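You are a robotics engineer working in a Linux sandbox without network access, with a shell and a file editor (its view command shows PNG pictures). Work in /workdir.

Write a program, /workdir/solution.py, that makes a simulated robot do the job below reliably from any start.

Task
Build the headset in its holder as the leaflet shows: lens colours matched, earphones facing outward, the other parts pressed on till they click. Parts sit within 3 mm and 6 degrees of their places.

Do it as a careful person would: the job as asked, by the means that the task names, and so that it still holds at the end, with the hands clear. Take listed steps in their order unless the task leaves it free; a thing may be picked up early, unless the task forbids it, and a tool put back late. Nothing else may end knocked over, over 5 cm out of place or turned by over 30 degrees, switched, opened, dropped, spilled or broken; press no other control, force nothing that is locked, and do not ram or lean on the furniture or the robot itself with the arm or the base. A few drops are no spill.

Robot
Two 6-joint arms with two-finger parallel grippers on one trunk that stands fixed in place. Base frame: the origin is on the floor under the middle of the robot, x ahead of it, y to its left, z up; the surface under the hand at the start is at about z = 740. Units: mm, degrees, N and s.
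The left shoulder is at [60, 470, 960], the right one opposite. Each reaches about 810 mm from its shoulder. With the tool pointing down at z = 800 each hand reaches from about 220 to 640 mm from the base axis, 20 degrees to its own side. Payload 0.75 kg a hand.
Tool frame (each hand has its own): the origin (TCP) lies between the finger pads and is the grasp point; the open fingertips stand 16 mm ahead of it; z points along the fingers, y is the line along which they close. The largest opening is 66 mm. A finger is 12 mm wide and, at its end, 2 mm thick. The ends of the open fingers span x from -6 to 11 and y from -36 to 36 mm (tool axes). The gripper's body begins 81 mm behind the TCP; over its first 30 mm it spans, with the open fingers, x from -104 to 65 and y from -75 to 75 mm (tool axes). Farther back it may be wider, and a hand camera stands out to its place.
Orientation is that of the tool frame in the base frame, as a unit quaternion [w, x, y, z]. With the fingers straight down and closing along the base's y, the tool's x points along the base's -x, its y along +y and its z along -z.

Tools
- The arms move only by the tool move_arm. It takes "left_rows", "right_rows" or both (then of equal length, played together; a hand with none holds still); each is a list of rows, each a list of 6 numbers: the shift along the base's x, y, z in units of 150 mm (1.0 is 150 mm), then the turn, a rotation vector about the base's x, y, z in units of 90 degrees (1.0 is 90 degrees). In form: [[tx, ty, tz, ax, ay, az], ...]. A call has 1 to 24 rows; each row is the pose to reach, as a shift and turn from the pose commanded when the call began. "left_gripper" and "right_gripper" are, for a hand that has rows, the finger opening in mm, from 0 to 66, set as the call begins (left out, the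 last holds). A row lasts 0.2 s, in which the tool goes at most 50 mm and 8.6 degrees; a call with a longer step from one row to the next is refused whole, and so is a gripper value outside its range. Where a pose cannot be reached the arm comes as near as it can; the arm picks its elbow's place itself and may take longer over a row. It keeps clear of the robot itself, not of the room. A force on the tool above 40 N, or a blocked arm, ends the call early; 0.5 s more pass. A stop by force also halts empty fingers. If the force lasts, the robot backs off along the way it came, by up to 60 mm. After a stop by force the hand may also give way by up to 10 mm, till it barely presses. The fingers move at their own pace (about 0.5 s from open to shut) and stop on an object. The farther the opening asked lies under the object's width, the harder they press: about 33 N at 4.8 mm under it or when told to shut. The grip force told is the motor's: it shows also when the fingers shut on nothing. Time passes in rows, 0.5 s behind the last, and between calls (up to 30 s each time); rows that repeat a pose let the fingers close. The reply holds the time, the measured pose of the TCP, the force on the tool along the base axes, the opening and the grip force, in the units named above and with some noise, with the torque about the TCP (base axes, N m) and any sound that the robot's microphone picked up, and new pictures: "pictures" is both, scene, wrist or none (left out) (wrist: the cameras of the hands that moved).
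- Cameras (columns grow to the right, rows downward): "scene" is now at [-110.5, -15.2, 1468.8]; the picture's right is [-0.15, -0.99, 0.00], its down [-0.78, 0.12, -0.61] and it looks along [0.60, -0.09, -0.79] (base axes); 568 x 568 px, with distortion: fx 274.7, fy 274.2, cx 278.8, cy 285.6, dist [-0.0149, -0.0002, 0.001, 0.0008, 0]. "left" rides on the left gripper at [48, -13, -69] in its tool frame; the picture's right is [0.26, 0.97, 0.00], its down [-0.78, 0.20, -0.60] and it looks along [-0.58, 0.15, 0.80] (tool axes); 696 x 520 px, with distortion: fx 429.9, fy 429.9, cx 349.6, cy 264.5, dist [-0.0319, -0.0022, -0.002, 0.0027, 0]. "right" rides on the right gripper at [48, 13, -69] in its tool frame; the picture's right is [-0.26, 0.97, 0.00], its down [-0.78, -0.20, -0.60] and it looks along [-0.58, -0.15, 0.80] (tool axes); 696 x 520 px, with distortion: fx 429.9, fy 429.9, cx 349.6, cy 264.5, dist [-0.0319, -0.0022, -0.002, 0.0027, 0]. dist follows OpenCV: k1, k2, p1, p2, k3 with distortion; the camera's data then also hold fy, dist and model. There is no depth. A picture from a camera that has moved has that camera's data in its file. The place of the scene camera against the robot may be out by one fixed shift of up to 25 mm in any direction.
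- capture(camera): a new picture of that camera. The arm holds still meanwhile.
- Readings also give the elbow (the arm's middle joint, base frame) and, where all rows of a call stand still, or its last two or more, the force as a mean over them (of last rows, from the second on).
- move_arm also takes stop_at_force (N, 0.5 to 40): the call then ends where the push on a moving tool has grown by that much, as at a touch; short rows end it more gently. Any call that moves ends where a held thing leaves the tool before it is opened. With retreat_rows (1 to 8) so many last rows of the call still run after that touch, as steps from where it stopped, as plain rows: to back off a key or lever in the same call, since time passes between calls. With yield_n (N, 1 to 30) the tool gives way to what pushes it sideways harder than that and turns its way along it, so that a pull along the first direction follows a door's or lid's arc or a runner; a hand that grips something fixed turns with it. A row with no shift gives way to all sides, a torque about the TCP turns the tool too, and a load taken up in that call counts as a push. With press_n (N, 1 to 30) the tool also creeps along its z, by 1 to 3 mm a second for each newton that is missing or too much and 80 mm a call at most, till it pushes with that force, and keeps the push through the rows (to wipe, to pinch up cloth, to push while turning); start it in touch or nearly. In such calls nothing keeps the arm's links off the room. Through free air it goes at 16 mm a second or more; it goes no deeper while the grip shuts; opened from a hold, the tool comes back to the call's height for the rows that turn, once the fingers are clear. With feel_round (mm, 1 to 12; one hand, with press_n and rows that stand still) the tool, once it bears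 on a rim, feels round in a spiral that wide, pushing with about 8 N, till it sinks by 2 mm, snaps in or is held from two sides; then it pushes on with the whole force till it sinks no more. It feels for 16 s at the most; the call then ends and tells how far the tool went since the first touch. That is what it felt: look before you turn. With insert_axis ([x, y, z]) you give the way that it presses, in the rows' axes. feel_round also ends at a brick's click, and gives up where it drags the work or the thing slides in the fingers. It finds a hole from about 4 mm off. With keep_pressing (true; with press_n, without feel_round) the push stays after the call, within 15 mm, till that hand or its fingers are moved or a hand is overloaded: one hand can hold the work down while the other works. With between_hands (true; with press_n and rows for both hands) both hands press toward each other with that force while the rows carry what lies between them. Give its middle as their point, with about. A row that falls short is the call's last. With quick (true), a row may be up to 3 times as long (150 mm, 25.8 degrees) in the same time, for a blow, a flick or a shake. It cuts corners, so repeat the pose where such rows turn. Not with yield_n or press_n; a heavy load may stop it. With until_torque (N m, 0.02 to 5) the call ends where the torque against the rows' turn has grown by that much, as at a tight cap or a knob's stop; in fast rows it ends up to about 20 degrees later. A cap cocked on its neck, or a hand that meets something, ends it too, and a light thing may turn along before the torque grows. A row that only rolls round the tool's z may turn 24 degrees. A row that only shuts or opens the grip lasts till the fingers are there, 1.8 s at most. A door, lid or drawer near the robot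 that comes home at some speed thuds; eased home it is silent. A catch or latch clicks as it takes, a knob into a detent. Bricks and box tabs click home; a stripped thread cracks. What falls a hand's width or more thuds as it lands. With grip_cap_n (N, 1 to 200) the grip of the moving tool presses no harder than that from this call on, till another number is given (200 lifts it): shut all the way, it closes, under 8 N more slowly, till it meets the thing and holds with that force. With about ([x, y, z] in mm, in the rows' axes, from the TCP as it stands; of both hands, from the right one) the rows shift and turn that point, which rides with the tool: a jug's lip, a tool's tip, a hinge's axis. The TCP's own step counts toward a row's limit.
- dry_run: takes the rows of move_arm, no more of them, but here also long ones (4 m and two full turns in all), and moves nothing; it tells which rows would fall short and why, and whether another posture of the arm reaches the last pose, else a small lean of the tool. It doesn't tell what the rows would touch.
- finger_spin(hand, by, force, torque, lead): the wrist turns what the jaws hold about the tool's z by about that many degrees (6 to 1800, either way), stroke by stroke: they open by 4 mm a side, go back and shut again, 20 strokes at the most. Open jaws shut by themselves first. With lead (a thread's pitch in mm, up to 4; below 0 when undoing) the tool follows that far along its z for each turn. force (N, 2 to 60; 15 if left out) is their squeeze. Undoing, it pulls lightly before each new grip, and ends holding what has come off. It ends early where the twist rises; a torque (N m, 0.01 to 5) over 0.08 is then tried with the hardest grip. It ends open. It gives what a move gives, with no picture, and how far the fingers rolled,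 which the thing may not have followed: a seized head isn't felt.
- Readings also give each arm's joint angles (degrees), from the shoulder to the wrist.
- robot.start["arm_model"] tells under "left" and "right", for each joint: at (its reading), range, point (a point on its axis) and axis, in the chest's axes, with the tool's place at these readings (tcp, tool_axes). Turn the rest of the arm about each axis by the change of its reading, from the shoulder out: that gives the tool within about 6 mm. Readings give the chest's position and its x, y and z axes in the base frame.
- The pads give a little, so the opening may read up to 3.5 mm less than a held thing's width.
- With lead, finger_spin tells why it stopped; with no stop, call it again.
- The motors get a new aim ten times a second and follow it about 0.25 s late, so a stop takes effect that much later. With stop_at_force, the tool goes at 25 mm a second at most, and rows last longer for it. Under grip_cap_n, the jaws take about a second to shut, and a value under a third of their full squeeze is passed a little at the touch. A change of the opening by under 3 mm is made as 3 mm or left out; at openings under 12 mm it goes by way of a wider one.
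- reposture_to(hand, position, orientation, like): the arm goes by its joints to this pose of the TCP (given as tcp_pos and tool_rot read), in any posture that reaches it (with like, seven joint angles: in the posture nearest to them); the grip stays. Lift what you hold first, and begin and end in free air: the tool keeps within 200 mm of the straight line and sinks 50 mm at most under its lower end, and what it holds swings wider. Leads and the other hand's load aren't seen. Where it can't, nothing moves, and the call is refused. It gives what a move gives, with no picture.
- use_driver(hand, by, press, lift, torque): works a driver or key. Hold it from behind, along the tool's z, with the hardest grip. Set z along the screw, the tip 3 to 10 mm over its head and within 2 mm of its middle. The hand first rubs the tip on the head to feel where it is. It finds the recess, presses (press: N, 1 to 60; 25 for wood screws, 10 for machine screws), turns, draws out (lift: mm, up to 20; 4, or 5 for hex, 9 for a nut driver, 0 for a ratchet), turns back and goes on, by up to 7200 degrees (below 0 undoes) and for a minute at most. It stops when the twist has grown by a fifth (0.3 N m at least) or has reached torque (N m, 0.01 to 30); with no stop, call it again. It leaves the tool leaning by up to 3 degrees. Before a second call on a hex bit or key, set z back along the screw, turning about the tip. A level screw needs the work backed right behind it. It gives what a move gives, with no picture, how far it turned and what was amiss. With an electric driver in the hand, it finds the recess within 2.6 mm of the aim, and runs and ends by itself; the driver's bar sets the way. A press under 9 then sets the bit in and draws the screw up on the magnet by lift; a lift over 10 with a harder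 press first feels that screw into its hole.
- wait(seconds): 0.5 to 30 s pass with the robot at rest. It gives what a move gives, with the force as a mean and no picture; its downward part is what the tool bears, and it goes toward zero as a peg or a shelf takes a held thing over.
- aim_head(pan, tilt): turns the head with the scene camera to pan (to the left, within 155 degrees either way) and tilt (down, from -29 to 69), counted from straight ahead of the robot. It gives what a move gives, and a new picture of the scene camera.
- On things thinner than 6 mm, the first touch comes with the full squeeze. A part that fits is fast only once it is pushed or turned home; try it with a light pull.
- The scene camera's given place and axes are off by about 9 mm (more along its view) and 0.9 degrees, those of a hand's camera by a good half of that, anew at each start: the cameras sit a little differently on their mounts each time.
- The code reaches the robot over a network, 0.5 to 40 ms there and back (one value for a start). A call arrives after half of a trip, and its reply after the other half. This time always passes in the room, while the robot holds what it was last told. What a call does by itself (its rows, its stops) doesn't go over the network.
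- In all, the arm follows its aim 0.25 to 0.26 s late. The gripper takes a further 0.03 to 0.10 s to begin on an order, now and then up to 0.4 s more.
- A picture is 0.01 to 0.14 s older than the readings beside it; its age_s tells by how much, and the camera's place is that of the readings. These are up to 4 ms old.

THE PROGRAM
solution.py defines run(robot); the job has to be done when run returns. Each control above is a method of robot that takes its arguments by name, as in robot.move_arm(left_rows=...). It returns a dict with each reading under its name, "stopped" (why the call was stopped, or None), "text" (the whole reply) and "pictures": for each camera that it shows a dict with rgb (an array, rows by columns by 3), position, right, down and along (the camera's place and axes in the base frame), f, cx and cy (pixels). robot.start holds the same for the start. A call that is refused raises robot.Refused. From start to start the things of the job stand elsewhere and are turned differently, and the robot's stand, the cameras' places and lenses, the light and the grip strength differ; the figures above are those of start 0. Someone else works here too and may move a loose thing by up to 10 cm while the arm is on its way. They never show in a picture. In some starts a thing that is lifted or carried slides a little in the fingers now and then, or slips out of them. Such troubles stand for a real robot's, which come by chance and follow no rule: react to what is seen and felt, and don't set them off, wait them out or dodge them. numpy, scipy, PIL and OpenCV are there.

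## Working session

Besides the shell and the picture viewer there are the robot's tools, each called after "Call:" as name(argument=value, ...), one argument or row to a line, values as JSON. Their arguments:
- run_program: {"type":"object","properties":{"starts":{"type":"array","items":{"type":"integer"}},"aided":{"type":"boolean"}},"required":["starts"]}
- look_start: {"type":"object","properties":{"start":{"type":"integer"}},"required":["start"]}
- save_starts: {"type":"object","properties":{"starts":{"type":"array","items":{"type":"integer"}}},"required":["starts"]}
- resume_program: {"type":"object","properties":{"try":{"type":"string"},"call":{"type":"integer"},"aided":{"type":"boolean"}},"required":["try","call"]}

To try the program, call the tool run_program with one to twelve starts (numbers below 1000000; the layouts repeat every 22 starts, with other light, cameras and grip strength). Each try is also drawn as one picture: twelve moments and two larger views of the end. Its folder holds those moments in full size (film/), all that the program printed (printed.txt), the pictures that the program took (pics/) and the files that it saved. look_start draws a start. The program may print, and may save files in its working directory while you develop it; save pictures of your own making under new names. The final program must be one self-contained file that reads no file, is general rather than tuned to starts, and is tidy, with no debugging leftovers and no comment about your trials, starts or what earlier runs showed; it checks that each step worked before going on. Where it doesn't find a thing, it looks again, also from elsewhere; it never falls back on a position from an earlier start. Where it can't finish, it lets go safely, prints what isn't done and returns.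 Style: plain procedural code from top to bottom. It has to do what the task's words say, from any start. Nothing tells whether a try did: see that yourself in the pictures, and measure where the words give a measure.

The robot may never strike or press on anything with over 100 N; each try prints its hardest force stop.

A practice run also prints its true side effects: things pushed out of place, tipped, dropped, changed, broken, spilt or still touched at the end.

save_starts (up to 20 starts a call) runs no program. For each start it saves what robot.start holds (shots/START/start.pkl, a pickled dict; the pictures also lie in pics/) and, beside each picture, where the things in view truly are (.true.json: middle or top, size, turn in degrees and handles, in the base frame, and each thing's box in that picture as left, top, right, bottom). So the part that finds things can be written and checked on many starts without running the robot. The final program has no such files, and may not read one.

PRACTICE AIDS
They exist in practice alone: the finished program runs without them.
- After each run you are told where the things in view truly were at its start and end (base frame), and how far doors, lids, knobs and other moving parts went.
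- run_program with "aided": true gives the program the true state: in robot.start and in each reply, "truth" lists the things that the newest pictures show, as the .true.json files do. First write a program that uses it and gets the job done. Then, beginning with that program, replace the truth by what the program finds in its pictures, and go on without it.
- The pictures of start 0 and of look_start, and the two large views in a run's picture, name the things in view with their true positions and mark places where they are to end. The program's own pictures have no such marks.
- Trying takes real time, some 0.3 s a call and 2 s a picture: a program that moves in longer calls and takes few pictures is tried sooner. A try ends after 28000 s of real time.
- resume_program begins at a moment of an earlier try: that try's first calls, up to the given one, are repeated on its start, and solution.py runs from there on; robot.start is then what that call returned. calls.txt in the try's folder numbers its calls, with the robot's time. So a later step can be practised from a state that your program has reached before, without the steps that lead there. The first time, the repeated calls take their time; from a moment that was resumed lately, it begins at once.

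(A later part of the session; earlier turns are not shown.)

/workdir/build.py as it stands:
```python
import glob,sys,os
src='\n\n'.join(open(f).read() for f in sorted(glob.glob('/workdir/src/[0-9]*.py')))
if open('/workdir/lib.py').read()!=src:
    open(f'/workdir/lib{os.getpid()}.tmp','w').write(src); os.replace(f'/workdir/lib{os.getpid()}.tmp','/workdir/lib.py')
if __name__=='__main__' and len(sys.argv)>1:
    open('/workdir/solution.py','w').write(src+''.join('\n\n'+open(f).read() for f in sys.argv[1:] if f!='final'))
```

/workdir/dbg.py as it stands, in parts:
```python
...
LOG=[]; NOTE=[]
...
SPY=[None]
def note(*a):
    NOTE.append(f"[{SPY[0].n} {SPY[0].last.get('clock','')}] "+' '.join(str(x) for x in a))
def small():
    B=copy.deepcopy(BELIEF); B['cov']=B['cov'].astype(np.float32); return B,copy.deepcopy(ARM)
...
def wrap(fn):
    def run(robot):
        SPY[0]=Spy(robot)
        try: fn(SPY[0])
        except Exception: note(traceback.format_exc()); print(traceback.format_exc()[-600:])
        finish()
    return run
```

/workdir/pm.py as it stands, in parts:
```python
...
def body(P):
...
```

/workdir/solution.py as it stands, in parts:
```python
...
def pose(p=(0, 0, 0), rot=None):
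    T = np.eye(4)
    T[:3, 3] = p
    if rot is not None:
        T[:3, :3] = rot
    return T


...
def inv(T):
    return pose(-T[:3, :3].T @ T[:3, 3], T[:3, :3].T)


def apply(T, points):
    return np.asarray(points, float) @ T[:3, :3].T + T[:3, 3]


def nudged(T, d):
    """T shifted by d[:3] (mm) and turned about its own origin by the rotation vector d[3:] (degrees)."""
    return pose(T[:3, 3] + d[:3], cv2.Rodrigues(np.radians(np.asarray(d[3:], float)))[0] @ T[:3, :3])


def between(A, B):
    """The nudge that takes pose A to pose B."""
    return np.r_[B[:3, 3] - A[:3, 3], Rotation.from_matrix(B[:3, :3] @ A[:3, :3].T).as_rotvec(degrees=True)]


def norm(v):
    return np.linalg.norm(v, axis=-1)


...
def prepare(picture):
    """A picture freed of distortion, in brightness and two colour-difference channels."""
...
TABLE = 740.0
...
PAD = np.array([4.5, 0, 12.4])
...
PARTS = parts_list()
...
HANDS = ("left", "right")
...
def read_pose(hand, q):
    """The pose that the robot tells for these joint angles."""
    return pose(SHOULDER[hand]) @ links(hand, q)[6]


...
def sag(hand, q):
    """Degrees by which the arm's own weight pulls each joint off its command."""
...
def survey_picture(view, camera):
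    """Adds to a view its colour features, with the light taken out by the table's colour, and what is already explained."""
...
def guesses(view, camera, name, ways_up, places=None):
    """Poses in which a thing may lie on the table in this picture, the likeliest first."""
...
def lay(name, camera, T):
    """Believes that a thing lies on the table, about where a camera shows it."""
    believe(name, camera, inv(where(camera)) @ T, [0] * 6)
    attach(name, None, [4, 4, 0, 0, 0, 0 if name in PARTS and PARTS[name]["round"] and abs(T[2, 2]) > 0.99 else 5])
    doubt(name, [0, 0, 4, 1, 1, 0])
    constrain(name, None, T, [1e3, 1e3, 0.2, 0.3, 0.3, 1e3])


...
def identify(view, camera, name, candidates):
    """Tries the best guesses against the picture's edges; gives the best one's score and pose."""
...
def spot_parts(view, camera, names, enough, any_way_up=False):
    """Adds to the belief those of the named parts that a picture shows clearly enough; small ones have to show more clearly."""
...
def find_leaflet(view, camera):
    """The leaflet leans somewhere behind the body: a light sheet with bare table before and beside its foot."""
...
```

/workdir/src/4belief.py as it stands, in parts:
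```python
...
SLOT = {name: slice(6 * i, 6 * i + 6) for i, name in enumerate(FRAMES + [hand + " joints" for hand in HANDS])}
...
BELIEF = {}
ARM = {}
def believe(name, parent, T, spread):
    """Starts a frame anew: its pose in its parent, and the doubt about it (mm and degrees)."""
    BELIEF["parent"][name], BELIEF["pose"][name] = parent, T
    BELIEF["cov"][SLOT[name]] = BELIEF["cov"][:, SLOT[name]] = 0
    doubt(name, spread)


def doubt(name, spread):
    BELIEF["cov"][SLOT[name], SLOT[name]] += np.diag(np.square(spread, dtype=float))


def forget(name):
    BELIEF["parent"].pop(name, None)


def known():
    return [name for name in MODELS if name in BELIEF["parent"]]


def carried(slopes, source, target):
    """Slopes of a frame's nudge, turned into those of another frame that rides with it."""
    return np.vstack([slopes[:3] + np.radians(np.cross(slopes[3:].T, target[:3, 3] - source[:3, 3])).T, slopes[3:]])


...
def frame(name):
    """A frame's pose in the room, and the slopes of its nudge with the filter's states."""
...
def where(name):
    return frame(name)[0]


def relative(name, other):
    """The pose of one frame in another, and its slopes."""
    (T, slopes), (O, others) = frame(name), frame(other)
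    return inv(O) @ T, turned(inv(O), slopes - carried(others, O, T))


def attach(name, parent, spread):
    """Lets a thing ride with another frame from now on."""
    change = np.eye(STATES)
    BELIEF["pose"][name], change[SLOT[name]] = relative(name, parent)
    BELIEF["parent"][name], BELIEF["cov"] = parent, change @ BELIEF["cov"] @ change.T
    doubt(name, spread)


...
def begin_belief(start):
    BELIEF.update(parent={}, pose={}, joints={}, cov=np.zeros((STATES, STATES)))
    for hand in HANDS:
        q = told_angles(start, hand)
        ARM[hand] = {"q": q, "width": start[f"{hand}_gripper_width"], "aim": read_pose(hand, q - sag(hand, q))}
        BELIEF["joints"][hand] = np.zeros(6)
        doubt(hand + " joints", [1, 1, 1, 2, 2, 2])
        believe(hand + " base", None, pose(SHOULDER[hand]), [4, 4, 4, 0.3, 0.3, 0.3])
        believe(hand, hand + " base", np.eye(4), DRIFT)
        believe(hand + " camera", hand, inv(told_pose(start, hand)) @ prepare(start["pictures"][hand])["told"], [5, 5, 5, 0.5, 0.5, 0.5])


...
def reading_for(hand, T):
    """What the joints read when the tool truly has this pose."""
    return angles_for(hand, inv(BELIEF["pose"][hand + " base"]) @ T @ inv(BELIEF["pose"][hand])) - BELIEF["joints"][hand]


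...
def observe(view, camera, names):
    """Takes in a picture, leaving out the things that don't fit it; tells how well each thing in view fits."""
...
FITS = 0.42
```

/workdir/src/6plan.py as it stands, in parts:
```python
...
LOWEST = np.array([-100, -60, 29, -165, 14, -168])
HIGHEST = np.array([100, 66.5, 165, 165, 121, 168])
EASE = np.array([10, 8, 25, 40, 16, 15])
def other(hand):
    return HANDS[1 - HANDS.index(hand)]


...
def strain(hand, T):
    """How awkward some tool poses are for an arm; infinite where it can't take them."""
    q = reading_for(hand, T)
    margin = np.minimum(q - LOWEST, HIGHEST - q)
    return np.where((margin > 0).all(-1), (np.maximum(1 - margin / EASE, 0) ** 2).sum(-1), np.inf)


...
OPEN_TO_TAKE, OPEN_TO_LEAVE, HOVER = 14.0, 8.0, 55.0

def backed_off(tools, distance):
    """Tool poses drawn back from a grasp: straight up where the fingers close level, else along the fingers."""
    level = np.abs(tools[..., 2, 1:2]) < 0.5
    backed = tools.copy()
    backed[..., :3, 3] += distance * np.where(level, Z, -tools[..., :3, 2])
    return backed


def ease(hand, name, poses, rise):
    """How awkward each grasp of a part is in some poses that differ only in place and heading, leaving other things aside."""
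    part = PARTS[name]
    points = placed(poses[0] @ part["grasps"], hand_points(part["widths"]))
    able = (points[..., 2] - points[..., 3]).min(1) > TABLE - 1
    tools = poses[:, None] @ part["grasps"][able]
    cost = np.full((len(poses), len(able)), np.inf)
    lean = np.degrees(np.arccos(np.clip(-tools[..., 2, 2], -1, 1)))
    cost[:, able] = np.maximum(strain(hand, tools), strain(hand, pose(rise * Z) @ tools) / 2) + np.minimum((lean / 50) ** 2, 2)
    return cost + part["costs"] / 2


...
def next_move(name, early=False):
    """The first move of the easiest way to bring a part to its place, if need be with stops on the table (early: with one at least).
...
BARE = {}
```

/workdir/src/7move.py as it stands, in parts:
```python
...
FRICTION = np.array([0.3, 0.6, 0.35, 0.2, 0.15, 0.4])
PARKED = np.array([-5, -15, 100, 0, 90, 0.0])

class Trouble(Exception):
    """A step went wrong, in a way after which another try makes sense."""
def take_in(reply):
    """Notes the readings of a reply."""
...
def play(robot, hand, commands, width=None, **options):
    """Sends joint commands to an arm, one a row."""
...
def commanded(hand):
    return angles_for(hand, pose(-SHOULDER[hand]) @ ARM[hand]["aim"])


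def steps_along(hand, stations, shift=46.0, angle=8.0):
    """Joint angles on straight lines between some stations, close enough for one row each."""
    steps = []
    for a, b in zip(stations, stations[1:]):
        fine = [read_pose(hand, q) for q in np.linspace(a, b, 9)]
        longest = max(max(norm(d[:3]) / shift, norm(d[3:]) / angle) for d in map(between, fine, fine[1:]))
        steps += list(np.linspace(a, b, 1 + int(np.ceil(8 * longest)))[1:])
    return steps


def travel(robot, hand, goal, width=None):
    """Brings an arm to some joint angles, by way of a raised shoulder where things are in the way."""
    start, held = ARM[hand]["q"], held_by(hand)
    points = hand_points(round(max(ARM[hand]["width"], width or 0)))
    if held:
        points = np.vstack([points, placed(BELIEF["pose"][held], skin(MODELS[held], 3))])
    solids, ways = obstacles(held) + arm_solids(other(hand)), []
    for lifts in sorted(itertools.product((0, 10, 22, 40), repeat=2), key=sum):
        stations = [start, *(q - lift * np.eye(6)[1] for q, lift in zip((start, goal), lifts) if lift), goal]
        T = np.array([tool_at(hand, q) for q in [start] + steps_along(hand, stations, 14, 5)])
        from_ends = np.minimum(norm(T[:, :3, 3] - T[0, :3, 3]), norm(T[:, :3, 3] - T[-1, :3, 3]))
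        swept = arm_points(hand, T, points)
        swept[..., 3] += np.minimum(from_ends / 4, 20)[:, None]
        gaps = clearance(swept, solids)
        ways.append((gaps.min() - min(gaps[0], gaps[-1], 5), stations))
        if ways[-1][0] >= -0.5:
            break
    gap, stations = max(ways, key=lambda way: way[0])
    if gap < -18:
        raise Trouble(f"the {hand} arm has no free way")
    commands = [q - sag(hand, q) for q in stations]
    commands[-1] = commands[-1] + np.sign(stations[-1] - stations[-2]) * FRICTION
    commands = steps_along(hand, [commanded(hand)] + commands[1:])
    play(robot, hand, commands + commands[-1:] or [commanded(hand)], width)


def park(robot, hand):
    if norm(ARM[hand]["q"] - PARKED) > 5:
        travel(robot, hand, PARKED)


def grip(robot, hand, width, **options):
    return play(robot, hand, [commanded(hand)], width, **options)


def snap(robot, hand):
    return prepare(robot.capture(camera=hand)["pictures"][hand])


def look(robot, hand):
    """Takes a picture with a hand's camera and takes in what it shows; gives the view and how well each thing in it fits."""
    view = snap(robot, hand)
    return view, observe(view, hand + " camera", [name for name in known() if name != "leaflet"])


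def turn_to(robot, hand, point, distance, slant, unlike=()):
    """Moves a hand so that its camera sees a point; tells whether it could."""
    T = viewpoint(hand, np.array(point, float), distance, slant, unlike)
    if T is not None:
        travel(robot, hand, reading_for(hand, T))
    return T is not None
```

```bash
cd /workdir; python3 - <<'E'
p='/workdir/src/6plan.py'; s=open(p).read()
a=s.index("def backed_off("); b=s.index("def ease(")
s=s[:a]+'''def backed_off(tools, distance):
    return tools @ pose(-distance * Z)


'''+s[b:]
s=s.replace("""    cost[:, able] = np.maximum(strain(hand, tools), strain(hand, pose(rise * Z) @ tools) / 2) + np.minimum((lean / 50) ** 2, 2)
""","""    nearby = np.maximum(strain(hand, pose(rise * Z) @ tools), strain(hand, backed_off(tools, HOVER / 2)))
    cost[:, able] = np.maximum(strain(hand, tools), nearby / 2) + np.minimum((lean / 50) ** 2, 2)
""")
s=s.replace("HIGHEST = np.array([100, 66.5,","HIGHEST = np.array([100, 68,")
open(p,'w').write(s)
p='/workdir/src/4belief.py'; s=open(p).read()
s=s.replace('''def doubt(name, spread):
    BELIEF["cov"][SLOT[name], SLOT[name]] += np.diag(np.square(spread, dtype=float))
''','''def doubt(name, spread, pivot=None):
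    """Adds doubt about a frame: shifts along its parent's axes, and turns about its origin or a pivot."""
    slopes = np.diag(np.array(spread, float))
    if pivot is not None:
        slopes = carried(slopes, pose(pivot), BELIEF["pose"][name])
    BELIEF["cov"][SLOT[name], SLOT[name]] += slopes @ slopes.T
''')
s=s.replace('''"aim": read_pose(hand, q - sag(hand, q))}''','''"aim": read_pose(hand, q - sag(hand, q)), "bias": np.zeros(6)}''')
open(p,'w').write(s)
p='/workdir/src/7move.py'; s=open(p).read()
s=s.replace('''    commands = [q - sag(hand, q) for q in stations]
    commands[-1] = commands[-1] + np.sign(stations[-1] - stations[-2]) * FRICTION
    commands = steps_along(hand, [commanded(hand)] + commands[1:])
    play(robot, hand, commands + commands[-1:] or [commanded(hand)], width)
''','''    ARM[hand]["bias"] *= np.exp(-norm(goal - start) / 60)
    commands = steps_along(hand, [commanded(hand)] + [command_for(hand, b, b - a) for a, b in zip(stations, stations[1:])])
    play(robot, hand, commands + commands[-1:] or [commanded(hand)], width)


def glide(robot, hand, T, pace=15.0, width=None, free=True):
    """Moves a hand in a straight line; in free air, learns from how far it ends off."""
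    start = where(hand)
    way = between(start, T)
    count = 1 + int(max(norm(way[:3]) / pace, norm(way[3:]) / 6))
    path = reading_for(hand, np.array([nudged(start, way * k / count) for k in range(count + 1)]))
    commands = [command_for(hand, b, (b - a) * count) for a, b in zip(path, path[1:])]
    reply = play(robot, hand, steps_along(hand, [commanded(hand)] + commands + commands[-1:]) + commands[-1:], width)
    if free:
        ARM[hand]["bias"] += LEARNING * np.clip(path[-1] - ARM[hand]["q"], -1, 1)
    return reply


def settle(robot, hand, T, tolerance, tries=4):
    """Glides to a pose, and tries again until the fingertips are near enough."""
    for _ in range(tries):
        glide(robot, hand, T)
        if norm(apply(where(hand), PAD) - apply(T, PAD)) < tolerance:
            break
''')
s=s.replace('''def steps_along(''','''def command_for(hand, q, heading):
    """The joint command that makes an arm come to rest at some angles, when its joints get there in certain directions."""
    return q - sag(hand, q) + ARM[hand]["bias"] + FRICTION * np.clip(heading / 0.12, -1, 1)


def steps_along(''')
s=s.replace("PARKED =","LEARNING = np.array([0.4, 0.5, 0.4, 0.25, 0.25, 0.25])\nPARKED =")
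open(p,'w').write(s)
E
cat > src/8work.py <<'E'
# ---------------------------------------------------------------- getting to know the place


def find_body(robot):
    """Finds the body, its holder, the strap arms in their stand and the leaflet in a picture from the head."""
    camera = "scene camera"
    for pan, tilt in ((0, 45), (-15, 38), (15, 52)):
        view = prepare(take_in(robot.aim_head(pan=pan, tilt=tilt))["pictures"]["scene"])
        believe(camera, None, view["told"], [15, 15, 15, 1, 1, 1])
        survey_picture(view, camera)
        score, T = identify(view, camera, "body", guesses(view, camera, "body", [np.eye(4)]))
        if score > 0.4:
            lay("body", camera, T)
            believe("holder", "body", np.eye(4), [0.7, 0.7, 0.3, 0.2, 0.2, 0.4])
            for name, x in (("left strap arm", -80), ("right strap arm", -20)):
                believe(name, "holder", pose([x, -178, 4]), [0.3, 0.3, 0.2, 1, 1.5, 1.5])
            observe(view, camera, ["body", "holder"])
            find_leaflet(view, camera)
            return
    raise Trouble("the headset's body isn't to be seen")


def calibrate(robot, hand):
    """Learns how a hand's camera sits from pictures of the fingers, and the arm's errors from pictures of the body."""
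    side, seen, used = 1 - 2 * HANDS.index(hand), 0, []
    for x, y in ((330, 150), (380, 250), (300, 60)):
        if seen < 3 and turn_to(robot, hand, [x, where("body")[1, 3] + side * y, TABLE], 330, 10):
            for width in (20, 44, 66):
                grip(robot, hand, width)
                seen += observe(snap(robot, hand), hand + " camera", [hand]).get(hand, 0) > 0.5
    for distance, slant in ((330, 30), (230, 20), (230, 50)):
        if turn_to(robot, hand, where("body")[:3, 3] + 40 * Z, distance, slant, used):
            spot_parts(look(robot, hand)[0], hand + " camera", PARTS, 0.55)
            used.append(where(hand + " camera")[:3, 2])


def sweep(robot, hand, names, enough, slant, any_way_up=False):
    """Looks over a hand's side of the table for the parts that are missing."""
    side = 1 - 2 * HANDS.index(hand)
    for x, y in ((340, 90), (340, 320), (600, 320), (620, 90)):
        if not set(names) <= set(known()) and turn_to(robot, hand, [x, where("body")[1, 3] - 60 + side * y, TABLE], 340, slant):
            spot_parts(look(robot, hand)[0], hand + " camera", names, enough, any_way_up)


def survey(robot):
    for hand in HANDS:
        raised = ARM[hand]["q"] - [0, 12, 0, 0, 0, 0]
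        play(robot, hand, steps_along(hand, [commanded(hand), raised, PARKED]))
    find_body(robot)
    for hand in HANDS:
        calibrate(robot, hand)
        sweep(robot, hand, PARTS, 0.52, 25)
        park(robot, hand)
    BARE["planes"] = ConvexHull([where(name)[:2, 3] for name in known() if name != "leaflet"]).equations


# ---------------------------------------------------------------- taking and leaving parts

SLIP = np.array([0.6, 0.2, 0.6, 0.7, 2.0, 0.7])


def take(robot, name, hand, index):
    """Takes a part in one of its grasps and lifts it."""
    grasp, width = PARTS[name]["grasps"][index], PARTS[name]["widths"][index]
    park(robot, other(hand))
    travel(robot, hand, reading_for(hand, backed_off(where(name) @ grasp, HOVER)), min(width + OPEN_TO_TAKE, 66))
    doubt(name, [1, 1, 0, 0, 0, 0])
    if look(robot, hand)[1].get(name, 0) < FITS:
        forget(name)
        raise Trouble(f"the {name} isn't where it was")
    glide(robot, hand, backed_off(where(name) @ grasp, 22))
    look(robot, hand)
    glide(robot, hand, backed_off(where(name) @ grasp, 7))
    settle(robot, hand, where(name) @ grasp, 1.0)
    grip(robot, hand, 0)
    if abs(ARM[hand]["width"] - width + 1.5) > 3.5:
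        raise Trouble(f"the fingers missed the {name}")
    off = between(pose(PAD), relative(name, hand)[0] @ grasp @ pose(PAD)) * [1, 0, 1, 0, 1, 0]
    believe(name, hand, nudged(pose(PAD), off) @ inv(grasp @ pose(PAD)), [0] * 6)
    doubt(name, SLIP, PAD)
    glide(robot, hand, pose(40 * Z) @ where(hand), free=False)
    doubt(name, SLIP, PAD)
    if look(robot, hand)[1].get(name, 0) < FITS:
        raise Trouble(f"the {name} doesn't sit right in the fingers")


def tool_for(name, parent, T, height=0.0):
    """The pose of the hand that holds a part, for the part to be some way above a pose in some frame."""
    return where(parent) @ pose(height * Z) @ T @ inv(BELIEF["pose"][name])


def let_go(robot, name, hand, parent):
    """Opens the fingers and draws the hand back."""
    grip(robot, hand, min(ARM[hand]["width"] + OPEN_TO_LEAVE + 2, 66))
    attach(name, parent, [0.7, 0.7, 0.7, 1.5, 1.5, 1.5])
    glide(robot, hand, backed_off(where(hand), HOVER), free=False)


def set_down(robot, name, hand, T):
    """Sets a held part on the table."""
    travel(robot, hand, reading_for(hand, tool_for(name, None, T, 35)))
    doubt(name, SLIP / 2, PAD)
    look(robot, hand)
    settle(robot, hand, tool_for(name, None, T, 5), 1.5, 2)
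    glide(robot, hand, tool_for(name, None, T, -1), 3, free=False)
    let_go(robot, name, hand, None)
    lay(name, hand + " camera", pose([*where(name)[:2, 3] - T[:2, 3], 0]) @ T)
    if look(robot, hand)[1].get(name, 0) < FITS:
        forget(name)
E
cat >> dbg.py <<'E'
def mark(tag): LOG.append(('mark',SPY[0].n,tag,small(),dict(BARE))); note('MARK',tag)
def tr(name):
    ts=[t for t in (SPY[0].last.get('truth') or []) if t['name'] in name]
    return [(t['centre'],t['yaw'],t['tilt']) for t in ts]
def said(r): return r['text'][:r['text'].find('clock')][:300] if 'clock' in r['text'] else r['text'][:300]
E
cat > e3.py <<'E'
def main(robot):
    begin_belief(robot.start); survey(robot); note('missing',[n for n in PARTS if n not in known()]); mark('surveyed')
    for name in ('blue lens barrel','orange lens barrel'):
        while True:
            cost,hand,i,par,T=next_move(name); note(name,cost,hand,i,par)
            take(robot,name,hand,i); note('held',ARM[hand]['width'],between(inv(PARTS[name]['grasps'][i]),BELIEF['pose'][name]))
            if par: break
            set_down(robot,name,hand,T)
        d=PARTS[name]['depth']
        travel(robot,hand,reading_for(hand,tool_for(name,'body',T,d+25))); doubt(name,SLIP/2,PAD); look(robot,hand)
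        err=lambda: between(T,relative(name,'body')[0])
        glide(robot,hand,tool_for(name,'body',T,d+6)); look(robot,hand); note('err',err(),np.sqrt(np.diag(relative(name,'body')[1]@BELIEF['cov']@relative(name,'body')[1].T)))
        mark('hover '+name)
        for off in (3,2,1.3,.7,0):
            o=pose(off*(X if 'blue' in name else Y))
            settle(robot,hand,tool_for(name,'body',o@T,d+2.5),.7,5); note('off',off,'err',err())
            for h in (d-2,d-6,d-11):
                r=glide(robot,hand,tool_for(name,'body',o@T,h),2,free=False); note('  down',h,err(),r['%s_ft_force'%hand],repr(r['text'][:200]) if h==d-11 else '')
            look(robot,hand); note('  seen',err(),tr(name),tr('headset body'))
            if err()[2]<d-2.5: break
            glide(robot,hand,tool_for(name,'body',o@T,d+6),free=False); doubt(name,SLIP/2,PAD); look(robot,hand)
        for h in (-6,-9,-12,-15):
            try: r=glide(robot,hand,pose((h-err()[2])*Z)@where(hand),2,free=False)
            except Trouble as e: note(e); break
            note('  press',h,err(),r['%s_ft_force'%hand],repr(r['text'][:200]),[ (k,r[k]) for k in r if 'ound' in k or 'hear' in k])
        look(robot,hand); note('  seen',err(),tr(name),tr('headset body'))
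        let_go(robot,name,hand,'body'); look(robot,hand); note('  left',err(),tr(name),tr('headset body'))
run=wrap(main)
E
python3 build.py dbg.py e3.py && python3 -c "import ast;ast.parse(open('solution.py').read())"
```

```text
(no output)
```

Call:
run_program(
  starts=[0,5,21],
  aided=true,
)

```text
start 0: the program ran to its end; ended at 245 s after 195 calls; force stops 0; side effects: none; picture: runs/010_start0/film.png
truly, at the start (base frame, mm): earphone middle [572.0, -159.0, 758.0], turned 63.0 degrees; earphone middle [314.0, -343.0, 758.0], turned 162.0 degrees; nose guard middle [361.0, -223.0, 747.0], turned 111.0 degrees; blue lens barrel middle [518.0, 152.0, 753.0], turned 31.0 degrees; orange lens barrel middle [330.0, -45.0, 753.0], turned 179.0 degrees; blue lens ring middle [381.0, 231.0, 745.0], turned -108.0 degrees; orange lens ring middle [238.0, -53.0, 745.0], turned -36.0 degrees; face cushion middle [372.0, 78.0, 759.0], turned -161.0 degrees; strap arm middle [367.0, -293.0, 808.0], turned 0.0 degrees; strap arm middle [427.0, -293.0, 808.0], turned 0.0 degrees; head band middle [545.0, -463.0, 761.0], turned -12.0 degrees; strap dial middle [523.0, -277.0, 747.0], turned -167.0 degrees; headset body middle [447.0, -115.0, 777.0], turned -90.0 degrees; leaflet middle [757.0, -48.0, 873.0], turned -97.0 degrees
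truly, at the end (base frame, mm): earphone middle [572.0, -159.0, 758.0], turned 63.0 degrees; earphone middle [314.0, -343.0, 758.0], turned 162.0 degrees; nose guard middle [361.0, -223.0, 747.0], turned 111.0 degrees; blue lens barrel middle [450.0, -80.0, 806.0], turned 79.0 degrees; orange lens barrel middle [451.0, -146.0, 801.0], turned 179.0 degrees; blue lens ring middle [381.0, 231.0, 745.0], turned -108.0 degrees; orange lens ring middle [238.0, -53.0, 745.0], turned -36.0 degrees; face cushion middle [372.0, 78.0, 759.0], turned -161.0 degrees; strap arm middle [367.0, -293.0, 808.0], turned 0.0 degrees; strap arm middle [427.0, -293.0, 808.0], turned 0.0 degrees; head band middle [545.0, -463.0, 761.0], turned -12.0 degrees; strap dial middle [523.0, -277.0, 747.0], turned -167.0 degrees; headset body middle [448.0, -114.0, 777.0], turned -90.0 degrees; leaflet middle [757.0, -48.0, 873.0], turned -97.0 degrees

start 5: the program ran to its end; ended at 243 s after 190 calls; force stops 0; side effects: none; picture: runs/010_start5/film.png
truly, at the start (base frame, mm): earphone middle [375.0, -43.0, 758.0], turned 154.0 degrees; earphone middle [367.0, -173.0, 758.0], turned -44.0 degrees; nose guard middle [307.0, -122.0, 747.0], turned -11.0 degrees; blue lens barrel middle [370.0, 371.0, 753.0], turned -30.0 degrees; orange lens barrel middle [347.0, 32.0, 753.0], turned -158.0 degrees; blue lens ring middle [291.0, 147.0, 745.0], turned 145.0 degrees; orange lens ring middle [381.0, 109.0, 745.0], turned -156.0 degrees; face cushion middle [416.0, 259.0, 759.0], turned 169.0 degrees; strap arm middle [417.0, -143.0, 808.0], turned 0.0 degrees; strap arm middle [477.0, -143.0, 808.0], turned 0.0 degrees; head band middle [567.0, -194.0,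 761.0], turned -92.0 degrees; strap dial middle [300.0, -193.0, 747.0], turned -138.0 degrees; headset body middle [497.0, 35.0, 777.0], turned -90.0 degrees
truly, at the end (base frame, mm): earphone middle [375.0, -43.0, 758.0], turned 154.0 degrees; earphone middle [367.0, -173.0, 758.0], turned -44.0 degrees; nose guard middle [307.0, -122.0, 747.0], turned -11.0 degrees; blue lens barrel middle [514.0, 59.0, 808.0], turned 110.0 degrees; orange lens barrel middle [514.0, -9.0, 808.0], turned 114.0 degrees; blue lens ring middle [291.0, 147.0, 745.0], turned 145.0 degrees; orange lens ring middle [381.0, 109.0, 745.0], turned -156.0 degrees; face cushion middle [416.0, 259.0, 759.0], turned 169.0 degrees; strap arm middle [417.0, -143.0, 808.0], turned 0.0 degrees; strap arm middle [477.0, -143.0, 808.0], turned 0.0 degrees; head band middle [567.0, -194.0, 761.0], turned -92.0 degrees; strap dial middle [300.0, -193.0, 747.0], turned -138.0 degrees; headset body middle [497.0, 35.0, 777.0], turned -90.0 degrees; leaflet middle [811.0, 86.0, 873.0], turned -71.0 degrees; short divider middle [557.0, -530.0, 766.0], turned -90.0 degrees; short divider middle [597.0, -530.0, 766.0], turned -90.0 degrees

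start 21: the program ran to its end; ended at 275 s after 200 calls; force stops 0; side effects: none; picture: runs/010_start21/film.png
truly, at the start (base frame, mm): earphone middle [311.0, 116.0, 758.0], turned -162.0 degrees; earphone middle [304.0, -70.0, 758.0], turned 139.0 degrees; nose guard middle [340.0, 261.0, 747.0], turned -175.0 degrees; blue lens barrel middle [331.0, 202.0, 753.0], turned -158.0 degrees; orange lens barrel middle [276.0, 26.0, 753.0], turned -130.0 degrees; blue lens ring middle [384.0, -113.0, 745.0], turned 118.0 degrees; orange lens ring middle [372.0, -26.0, 745.0], turned -23.0 degrees; face cushion middle [478.0, 170.0, 759.0], turned -154.0 degrees; strap arm middle [417.0, -243.0, 808.0], turned 0.0 degrees; strap arm middle [477.0, -243.0, 808.0], turned 0.0 degrees; head band middle [606.0, -254.0, 761.0], turned 90.0 degrees; strap dial middle [515.0, -405.0, 747.0], turned 135.0 degrees; headset body middle [497.0, -65.0, 777.0], turned -90.0 degrees
truly, at the end (base frame, mm): earphone middle [311.0, 116.0, 758.0], turned -162.0 degrees; earphone middle [304.0, -70.0, 758.0], turned 139.0 degrees; nose guard middle [340.0, 261.0, 747.0], turned -175.0 degrees; blue lens barrel middle [525.0, -59.0, 805.0], turned -68.0 degrees; orange lens barrel middle [501.0, -96.0, 805.0], turned -74.0 degrees; blue lens ring middle [384.0, -113.0, 745.0], turned 118.0 degrees; orange lens ring middle [372.0, -26.0, 745.0], turned -23.0 degrees; face cushion middle [478.0, 170.0, 759.0], turned -154.0 degrees; strap arm middle [417.0, -243.0, 808.0], turned 0.0 degrees; strap arm middle [477.0, -243.0, 808.0], turned 0.0 degrees; head band middle [606.0, -254.0, 761.0], turned 90.0 degrees; strap dial middle [515.0, -405.0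, 747.0], turned 135.0 degrees; headset body middle [498.0, -64.0, 777.0], turned -90.0 degrees; leaflet middle [791.0, 4.0, 873.0], turned -84.0 degrees
```

```bash
cd /workdir; sed -n '/missing/,$p' runs/010_start0/notes.txt | cut -c1-420 | grep -v "obs .*'body': 0.[78]"
```

```text
[45 75.6] missing []
[45 75.6] MARK surveyed
[45 75.6] blue lens barrel 2.374029641163198 left 976 body
[47 ] obs left camera {'blue lens barr': 0.7, 'face cushion': 0.69, 'blue lens ring': 0.78}
[49 ] obs left camera {'blue lens barr': 0.77, 'face cushion': 0.57}
[55 ] obs left camera {'blue lens barr': 0.78, 'face cushion': 0.42}
[55 ] held 40.3 [ 1.41 -0.   -0.62  0.54  0.56  0.34]
[59 ] err [-0.22 -0.65 14.21 -0.25 -0.27 -0.36] [0.13 0.13 0.11 0.34 0.32 0.62]
[59 ] MARK hover blue lens barrel
[64 95.8] off 3 err [ 4.58  0.26  8.26  0.01 -0.38  0.04]
[65 96.9]   down 5 [ 3.67  0.27  7.37  0.03 -0.22 -0.1 ] [-5.6, 8.8, 3.9] 
[66 98.5]   down 1 [ 4.59 -1.54  7.21 -0.42 -0.5  -0.07] [-1.3, 1.3, 5.6] 
[67 100.4]   down -4 [ 5.73 -3.23  7.22 -0.99 -0.76 -0.  ] [0.3, 0.0, 7.5] 'clock: 100.4\nleft_tcp_pos: [449.9, -81.6, 822.6]\nleft_tool_rot: [0.167, 0.765, -0.578, 0.23]\nleft_ft_force: [0.3, 0.0, 7.5]\nleft_ft_torque: [0.14, -0.04, 0.07]\nleft_gripper_width: 40.3\nleft_gripper_fo'
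[68 ]   seen [ 5.3  -3.9   7.33 -0.65 -0.8   0.02] [([455.0, -86.0, 808.0], 76.0, 1)] [([447.0, -114.0, 777.0], -90.0, 0)]
[70 ] obs left camera {'body': 0.68, 'blue lens barr': 0.69, 'holder': 0.81}
[75 106.8] off 2 err [ 1.52 -0.16 12.04  0.2  -0.01 -0.3 ]
[76 108.3]   down 5 [ 0.92 -1.26  7.81 -0.25  0.02 -0.33] [-0.4, 1.5, 3.8] 
[77 109.9]   down 1 [ 0.93 -0.97  6.28 -0.23  0.23  0.31] [-7.0, 10.2, 6.3] 
[78 111.8]   down -4 [ 1.13 -1.19  5.83 -0.46  0.16 -0.07] [-8.7, 12.1, 10.2] 'clock: 111.8\nleft_tcp_pos: [446.3, -79.4, 821.1]\nleft_tool_rot: [0.171, 0.768, -0.576, 0.222]\nleft_ft_force: [-8.7, 12.1, 10.2]\nleft_ft_torque: [0.15, 0.12, 0.07]\nleft_gripper_width: 40.3\nleft_gripper'
[79 ] obs left camera {'body': 0.62, 'blue lens barr': 0.7, 'holder': 0.76}
[79 ]   seen [ 0.7  -0.14  6.35 -0.52 -0.12 -0.25] [([451.0, -84.0, 807.0], 77.0, 1)] [([448.0, -116.0, 777.0], -90.0, 0)]
[81 ] obs left camera {'body': 0.69, 'blue lens barr': 0.66, 'holder': 0.81}
[86 118.1] off 1.3 err [ 0.62  0.23  8.11 -0.02  0.44  0.41]
[87 119.3]   down 5 [ 0.73 -0.97  7.74 -0.27 -0.03 -0.23] [-0.3, -0.8, 2.8] 
[88 120.8]   down 1 [ 0.79 -1.04  7.34 -0.24 -0.08 -0.14] [-3.9, 3.7, 4.4] 
[89 122.8]   down -4 [ 0.94 -1.11  6.08 -0.58 -0.11 -0.33] [-8.3, 9.6, 9.3] 'clock: 122.8\nleft_tcp_pos: [446.2, -79.2, 821.2]\nleft_tool_rot: [0.172, 0.768, -0.576, 0.223]\nleft_ft_force: [-8.3, 9.6, 9.3]\nleft_ft_torque: [0.1, 0.19, -0.05]\nleft_gripper_width: 40.3\nleft_gripper_f'
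[90 ] obs left camera {'body': 0.66, 'blue lens barr': 0.69, 'holder': 0.78}
[90 ]   seen [ 0.53 -0.12  6.28 -0.62 -0.27 -0.42] [([451.0, -84.0, 807.0], 77.0, 1)] [([448.0, -116.0, 777.0], -90.0, 0)]
[92 ] obs left camera {'body': 0.65, 'blue lens barr': 0.68, 'holder': 0.78}
[97 128.9] off 0.7 err [ 0.81  0.38  9.29  0.07 -0.09 -0.02]
[98 130.2]   down 5 [ 1.91 -1.01 10.21 -0.35 -0.4  -0.02] [-1.9, 4.0, 0.8] 
[99 131.9]   down 1 [ 2.13 -1.98  7.95 -0.75 -0.55  0.02] [1.9, -3.2, 2.6] 
[100 133.9]   down -4 [ 2.74 -2.69  7.09 -0.9  -0.72 -0.1 ] [-5.0, 5.6, 3.1] 'clock: 133.9\nleft_tcp_pos: [447.6, -80.3, 822.5]\nleft_tool_rot: [0.171, 0.767, -0.574, 0.229]\nleft_ft_force: [-5.0, 5.6, 3.1]\nleft_ft_torque: [0.02, 0.06, 0.01]\nleft_gripper_width: 40.3\nleft_gripper_f'
[101 ]   seen [ 2.56 -2.89  7.35 -0.83 -0.67 -0.17] [([453.0, -85.0, 808.0], 77.0, 1)] [([447.0, -114.0, 777.0], -90.0, 0)]
[108 140.0] off 0 err [ 0.82  0.22 10.74  0.04 -0.28 -0.29]
[109 141.3]   down 5 [ 1.12 -1.35  9.59 -0.57 -0.22  0.2 ] [2.1, -1.6, 1.6] 
[110 143.1]   down 1 [ 2.42 -1.52  7.09 -0.58 -0.8  -0.16] [-5.8, 7.0, 3.6] 
[111 145.1]   down -4 [ 2.68 -3.61  7.39 -1.26 -0.25  0.43] [-8.3, 9.9, 5.0] 'clock: 145.1\nleft_tcp_pos: [447.8, -80.7, 822.8]\nleft_tool_rot: [0.174, 0.771, -0.568, 0.23]\nleft_ft_force: [-8.3, 9.9, 5.0]\nleft_ft_torque: [0.0, -0.14, 0.05]\nleft_gripper_width: 40.3\nleft_gripper_fo'
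[112 ]   seen [ 2.9  -3.46  7.51 -1.1  -0.28  0.36] [([453.0, -85.0, 808.0], 78.0, 2)] [([447.0, -114.0, 777.0], -90.0, 0)]
[115 149.2]   press -6 [ 0.64 -3.1   6.18 -1.01 -0.17  0.13] [-4.8, 7.3, 10.5] 'clock: 149.2\nleft_tcp_pos: [445.5, -81.1, 821.6]\nleft_tool_rot: [0.174, 0.771, -0.569, 0.228]\nleft_ft_force: [-4.8, 7.3, 10.5]\nleft_ft_torque: [-0.07, 0.06, 0.01]\nleft_gripper_width: 40.3\nleft_gripper' []
[116 151.6]   press -9 [ 1.39 -3.22  5.94 -1.39 -0.06 -0.01] [-8.4, 13.5, 14.5] 'clock: 151.6\nleft_tcp_pos: [446.4, -81.0, 821.3]\nleft_tool_rot: [0.177, 0.77, -0.569, 0.229]\nleft_ft_force: [-8.4, 13.5, 14.5]\nleft_ft_torque: [0.26, 0.23, -0.06]\nleft_gripper_width: 40.3\nleft_gripper' []
[117 154.1]   press -12 [ 1.58 -3.33  5.75 -1.88  0.07 -0.29] [-13.9, 21.1, 17.5] 'clock: 154.1\nleft_tcp_pos: [446.8, -80.8, 821.0]\nleft_tool_rot: [0.181, 0.768, -0.57, 0.23]\nleft_ft_force: [-13.9, 21.1, 17.5]\nleft_ft_torque: [0.19, 0.17, -0.07]\nleft_gripper_width: 40.3\nleft_gripper' []
[118 157.1]   press -15 [ 1.38 -3.93  5.39 -2.55  0.18 -0.77] [-9.9, 15.3, 19.9] 'clock: 157.1\nleft_tcp_pos: [446.9, -81.0, 820.5]\nleft_tool_rot: [0.187, 0.765, -0.572, 0.232]\nleft_ft_force: [-9.9, 15.3, 19.9]\nleft_ft_torque: [0.26, 0.31, -0.17]\nleft_gripper_width: 40.3\nleft_grippe' []
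[119 ] obs left camera {'body': 0.65, 'blue lens barr': 0.58, 'holder': 0.77}
[119 ]   seen [ 0.85 -2.41  6.39 -2.74 -0.22 -0.69] [([451.0, -85.0, 807.0], 78.0, 3)] [([448.0, -116.0, 777.0], -90.0, 0)]
[122 ]   left [ 4.66 -4.63 -0.35 -3.51 -0.73  0.06] [([450.0, -81.0, 806.0], 79.0, 9)] [([447.0, -115.0, 777.0], -90.0, 0)]
[122 ] orange lens barrel 0.22318490800446886 right 684 body
[125 ] obs right camera {'body': 0.68, 'holder': 0.77, 'orange lens ba': 0.78, 'face cushion': 0.51, 'blue lens barr': 0.64}
[127 ] obs right camera {'orange lens ba': 0.7, 'holder': 0.72, 'body': 0.53, 'face cushion': 0.54}
[134 ] obs right camera {'orange lens ba': 0.61, 'body': 0.67, 'holder': 0.77, 'face cushion': 0.46}
[134 ] held 40.5 [-0.02 -0.19  0.6   0.24 -0.22 -0.04]
[138 ] err [ 1.93 -1.15 13.2   0.09 -0.05 -0.29] [0.08 0.08 0.11 0.21 0.18 0.63]
[138 ] MARK hover orange lens barrel
[143 185.9] off 3 err [-1.02  4.92  8.55  0.22  0.08 -0.14]
[144 187.2]   down 5 [ 0.67  5.43  7.21  0.37 -0.36 -0.04] [-0.5, 1.5, 5.0] 
[145 188.8]   down 1 [ 1.01  5.64  7.1   0.43 -0.44  0.01] [0.0, 0.6, 8.9] 
[146 190.7]   down -4 [ 2.39  6.44  6.98  0.92 -0.84  0.15] [-4.9, -2.8, 13.2] 'clock: 190.7\nleft_tcp_pos: [352.3, 497.9, 1092.4]\nleft_tool_rot: [0.043, -0.044, 0.998, 0.003]\nleft_ft_force: [2.2, -0.4, 0.3]\nleft_ft_torque: [-0.03, 0.01, 0.04]\nleft_gripper_width: 50.4\nleft_gripper'
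[147 ]   seen [ 1.86  5.58  7.48  1.04 -0.67  0.29] [([453.0, -141.0, 808.0], 179.0, 1)] [([448.0, -114.0, 777.0], -90.0, 0)]
[151 194.7] off 2 err [-0.26  1.71  8.92 -0.01  0.09  0.12]
[152 195.8]   down 5 [ 1.32  2.88  7.38  0.19 -0.44 -0.32] [-0.6, -1.5, 2.7] 
[153 197.3]   down 1 [ 1.53  4.39  7.5   0.61 -0.48  0.14] [-0.6, 0.7, 8.6] 
[154 199.3]   down -4 [ 3.13  5.11  7.02  0.8  -1.01 -0.11] [2.0, 0.8, 13.9] 'clock: 199.3\nleft_tcp_pos: [352.1, 498.1, 1092.5]\nleft_tool_rot: [0.043, -0.044, 0.998, 0.003]\nleft_ft_force: [1.1, -0.2, 0.3]\nleft_ft_torque: [-0.03, 0.02, 0.04]\nleft_gripper_width: 50.4\nleft_gripper'
[155 ]   seen [ 2.63  4.96  7.36  0.73 -0.72 -0.08] [([453.0, -142.0, 808.0], 179.0, 0)] [([448.0, -114.0, 777.0], -90.0, 0)]
[162 206.0] off 1.3 err [-0.08  0.14  8.37 -0.21 -0.04  0.11]
[163 207.1]   down 5 [-0.15 -0.14  7.37 -0.15 -0.03  0.03] [-6.8, -5.5, 1.4] 
[164 208.7]   down 1 [-0.01  0.88  6.71  0.14 -0.06 -0.08] [-2.9, -4.0, 4.9] 
[165 210.6]   down -4 [-0.11  0.57  5.54  0.04 -0.15 -0.07] [-2.2, -2.3, 9.2] 'clock: 210.6\nleft_tcp_pos: [351.8, 498.2, 1092.7]\nleft_tool_rot: [0.043, -0.044, 0.998, 0.003]\nleft_ft_force: [1.5, -0.6, 0.4]\nleft_ft_torque: [-0.02, -0.01, 0.03]\nleft_gripper_width: 50.4\nleft_grippe'
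[166 ]   seen [-0.11  0.14  5.86  0.08 -0.09 -0.02] [([451.0, -146.0, 806.0], 179.0, 0)] [([448.0, -114.0, 777.0], -90.0, 0)]
[168 ] obs right camera {'orange lens ba': 0.49, 'right earphone': 0.8, 'strap dial': 0.75, 'body': 0.16, 'blue lens barr': 0.1}
[170 214.4] off 0.7 err [ 0.62  0.32  9.58 -0.19 -0.17  0.22]
[171 215.8]   down 5 [-0.42  1.25  7.44  0.23 -0.05 -0.09] [1.3, -0.9, 3.4] 
[172 217.3]   down 1 [-0.05  1.37  7.43  0.24 -0.18 -0.11] [-4.4, -3.0, 6.1] 
[173 219.3]   down -4 [ 1.86  2.99  7.55  0.71 -0.75 -0.03] [-0.6, -1.0, 14.3] 'clock: 219.3\nleft_tcp_pos: [351.7, 498.3, 1092.8]\nleft_tool_rot: [0.044, -0.044, 0.998, 0.003]\nleft_ft_force: [0.7, 0.1, 0.5]\nleft_ft_torque: [0.02, 0.0, 0.03]\nleft_gripper_width: 50.4\nleft_gripper_fo'
[174 ]   seen [ 2.69  2.71  7.46  0.86 -0.87 -0.09] [([453.0, -143.0, 808.0], 179.0, 2)] [([447.0, -114.0, 777.0], -90.0, 0)]
[176 ] obs right camera {'body': 0.69, 'orange lens ba': 0.48, 'right earphone': 0.79, 'strap dial': 0.73, 'blue lens barr': 0.16}
[181 226.2] off 0 err [-0.69 -0.82  9.01 -0.13  0.16  0.18]
[182 227.5]   down 5 [-0.63 -0.39  6.07 -0.    0.22 -0.03] [-3.7, -3.9, 5.4] 
[183 228.8]   down 1 [ 0.12 -0.1   5.14  0.04 -0.06  0.04] [-1.3, -1.5, 10.1] 
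[184 230.6]   down -4 [ 1.05  0.65  4.22  0.18 -0.4   0.07] [-4.8, -3.7, 13.2] 'clock: 230.6\nleft_tcp_pos: [351.6, 498.3, 1092.9]\nleft_tool_rot: [0.044, -0.044, 0.998, 0.003]\nleft_ft_force: [0.2, 0.7, 0.0]\nleft_ft_torque: [-0.01, 0.02, 0.02]\nleft_gripper_width: 50.4\nleft_gripper_'
[185 ]   seen [-0.18  0.12  4.55  0.24 -0.47  0.26] [([450.0, -146.0, 805.0], 179.0, 1)] [([448.0, -114.0, 777.0], -90.0, 0)]
[187 ] obs right camera {'orange lens ba': 0.53, 'right earphone': 0.8, 'strap dial': 0.76, 'body': 0.14, 'blue lens barr': 0.13}
[188 234.6]   press -6 [-0.35 -0.25  3.99  0.1   0.06 -0.09] [-1.5, -1.2, 14.7] 'clock: 234.6\nleft_tcp_pos: [351.6, 498.4, 1093.0]\nleft_tool_rot: [0.044, -0.044, 0.998, 0.003]\nleft_ft_force: [0.2, -0.6, 0.3]\nleft_ft_torque: [-0.02, -0.02, 0.04]\nleft_gripper_width: 50.4\nleft_grippe' []
[189 236.8]   press -9 [ 0.48  0.11  0.59  0.14 -0.16 -0.08] [-5.8, -3.0, 15.7] 'clock: 236.8\nleft_tcp_pos: [351.6, 498.4, 1093.0]\nleft_tool_rot: [0.044, -0.044, 0.998, 0.003]\nleft_ft_force: [0.0, 0.0, -0.4]\nleft_ft_torque: [0.01, 0.0, -0.02]\nleft_gripper_width: 50.4\nleft_gripper_' [('heard', 'snap')]
[190 238.9]   press -12 [ 0.6   0.18  0.43  0.31 -0.31 -0.04] [-4.0, -2.9, 20.5] 'clock: 238.9\nleft_tcp_pos: [351.6, 498.4, 1093.0]\nleft_tool_rot: [0.044, -0.044, 0.998, 0.003]\nleft_ft_force: [0.0, -0.3, -0.5]\nleft_ft_torque: [-0.03, 0.02, 0.03]\nleft_gripper_width: 50.4\nleft_grippe' []
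[191 241.3]   press -15 [ 0.87  0.38  0.11  0.43 -0.36 -0.07] [-5.8, -4.9, 23.8] 'clock: 241.3\nleft_tcp_pos: [351.5, 498.4, 1093.0]\nleft_tool_rot: [0.044, -0.044, 0.998, 0.003]\nleft_ft_force: [1.0, -0.4, 0.6]\nleft_ft_torque: [0.0, 0.0, 0.03]\nleft_gripper_width: 50.4\nleft_gripper_fo' []
[192 ]   seen [ 0.01  0.18  0.46  0.41 -0.21 -0.05] [([451.0, -146.0, 801.0], 179.0, 0)] [([448.0, -114.0, 777.0], -90.0, 0)]
[195 ]   left [-0.25  0.03  0.52  0.13  1.06  0.21] [([451.0, -146.0, 801.0], 179.0, 0)] [([448.0, -114.0, 777.0], -90.0, 0)]
```

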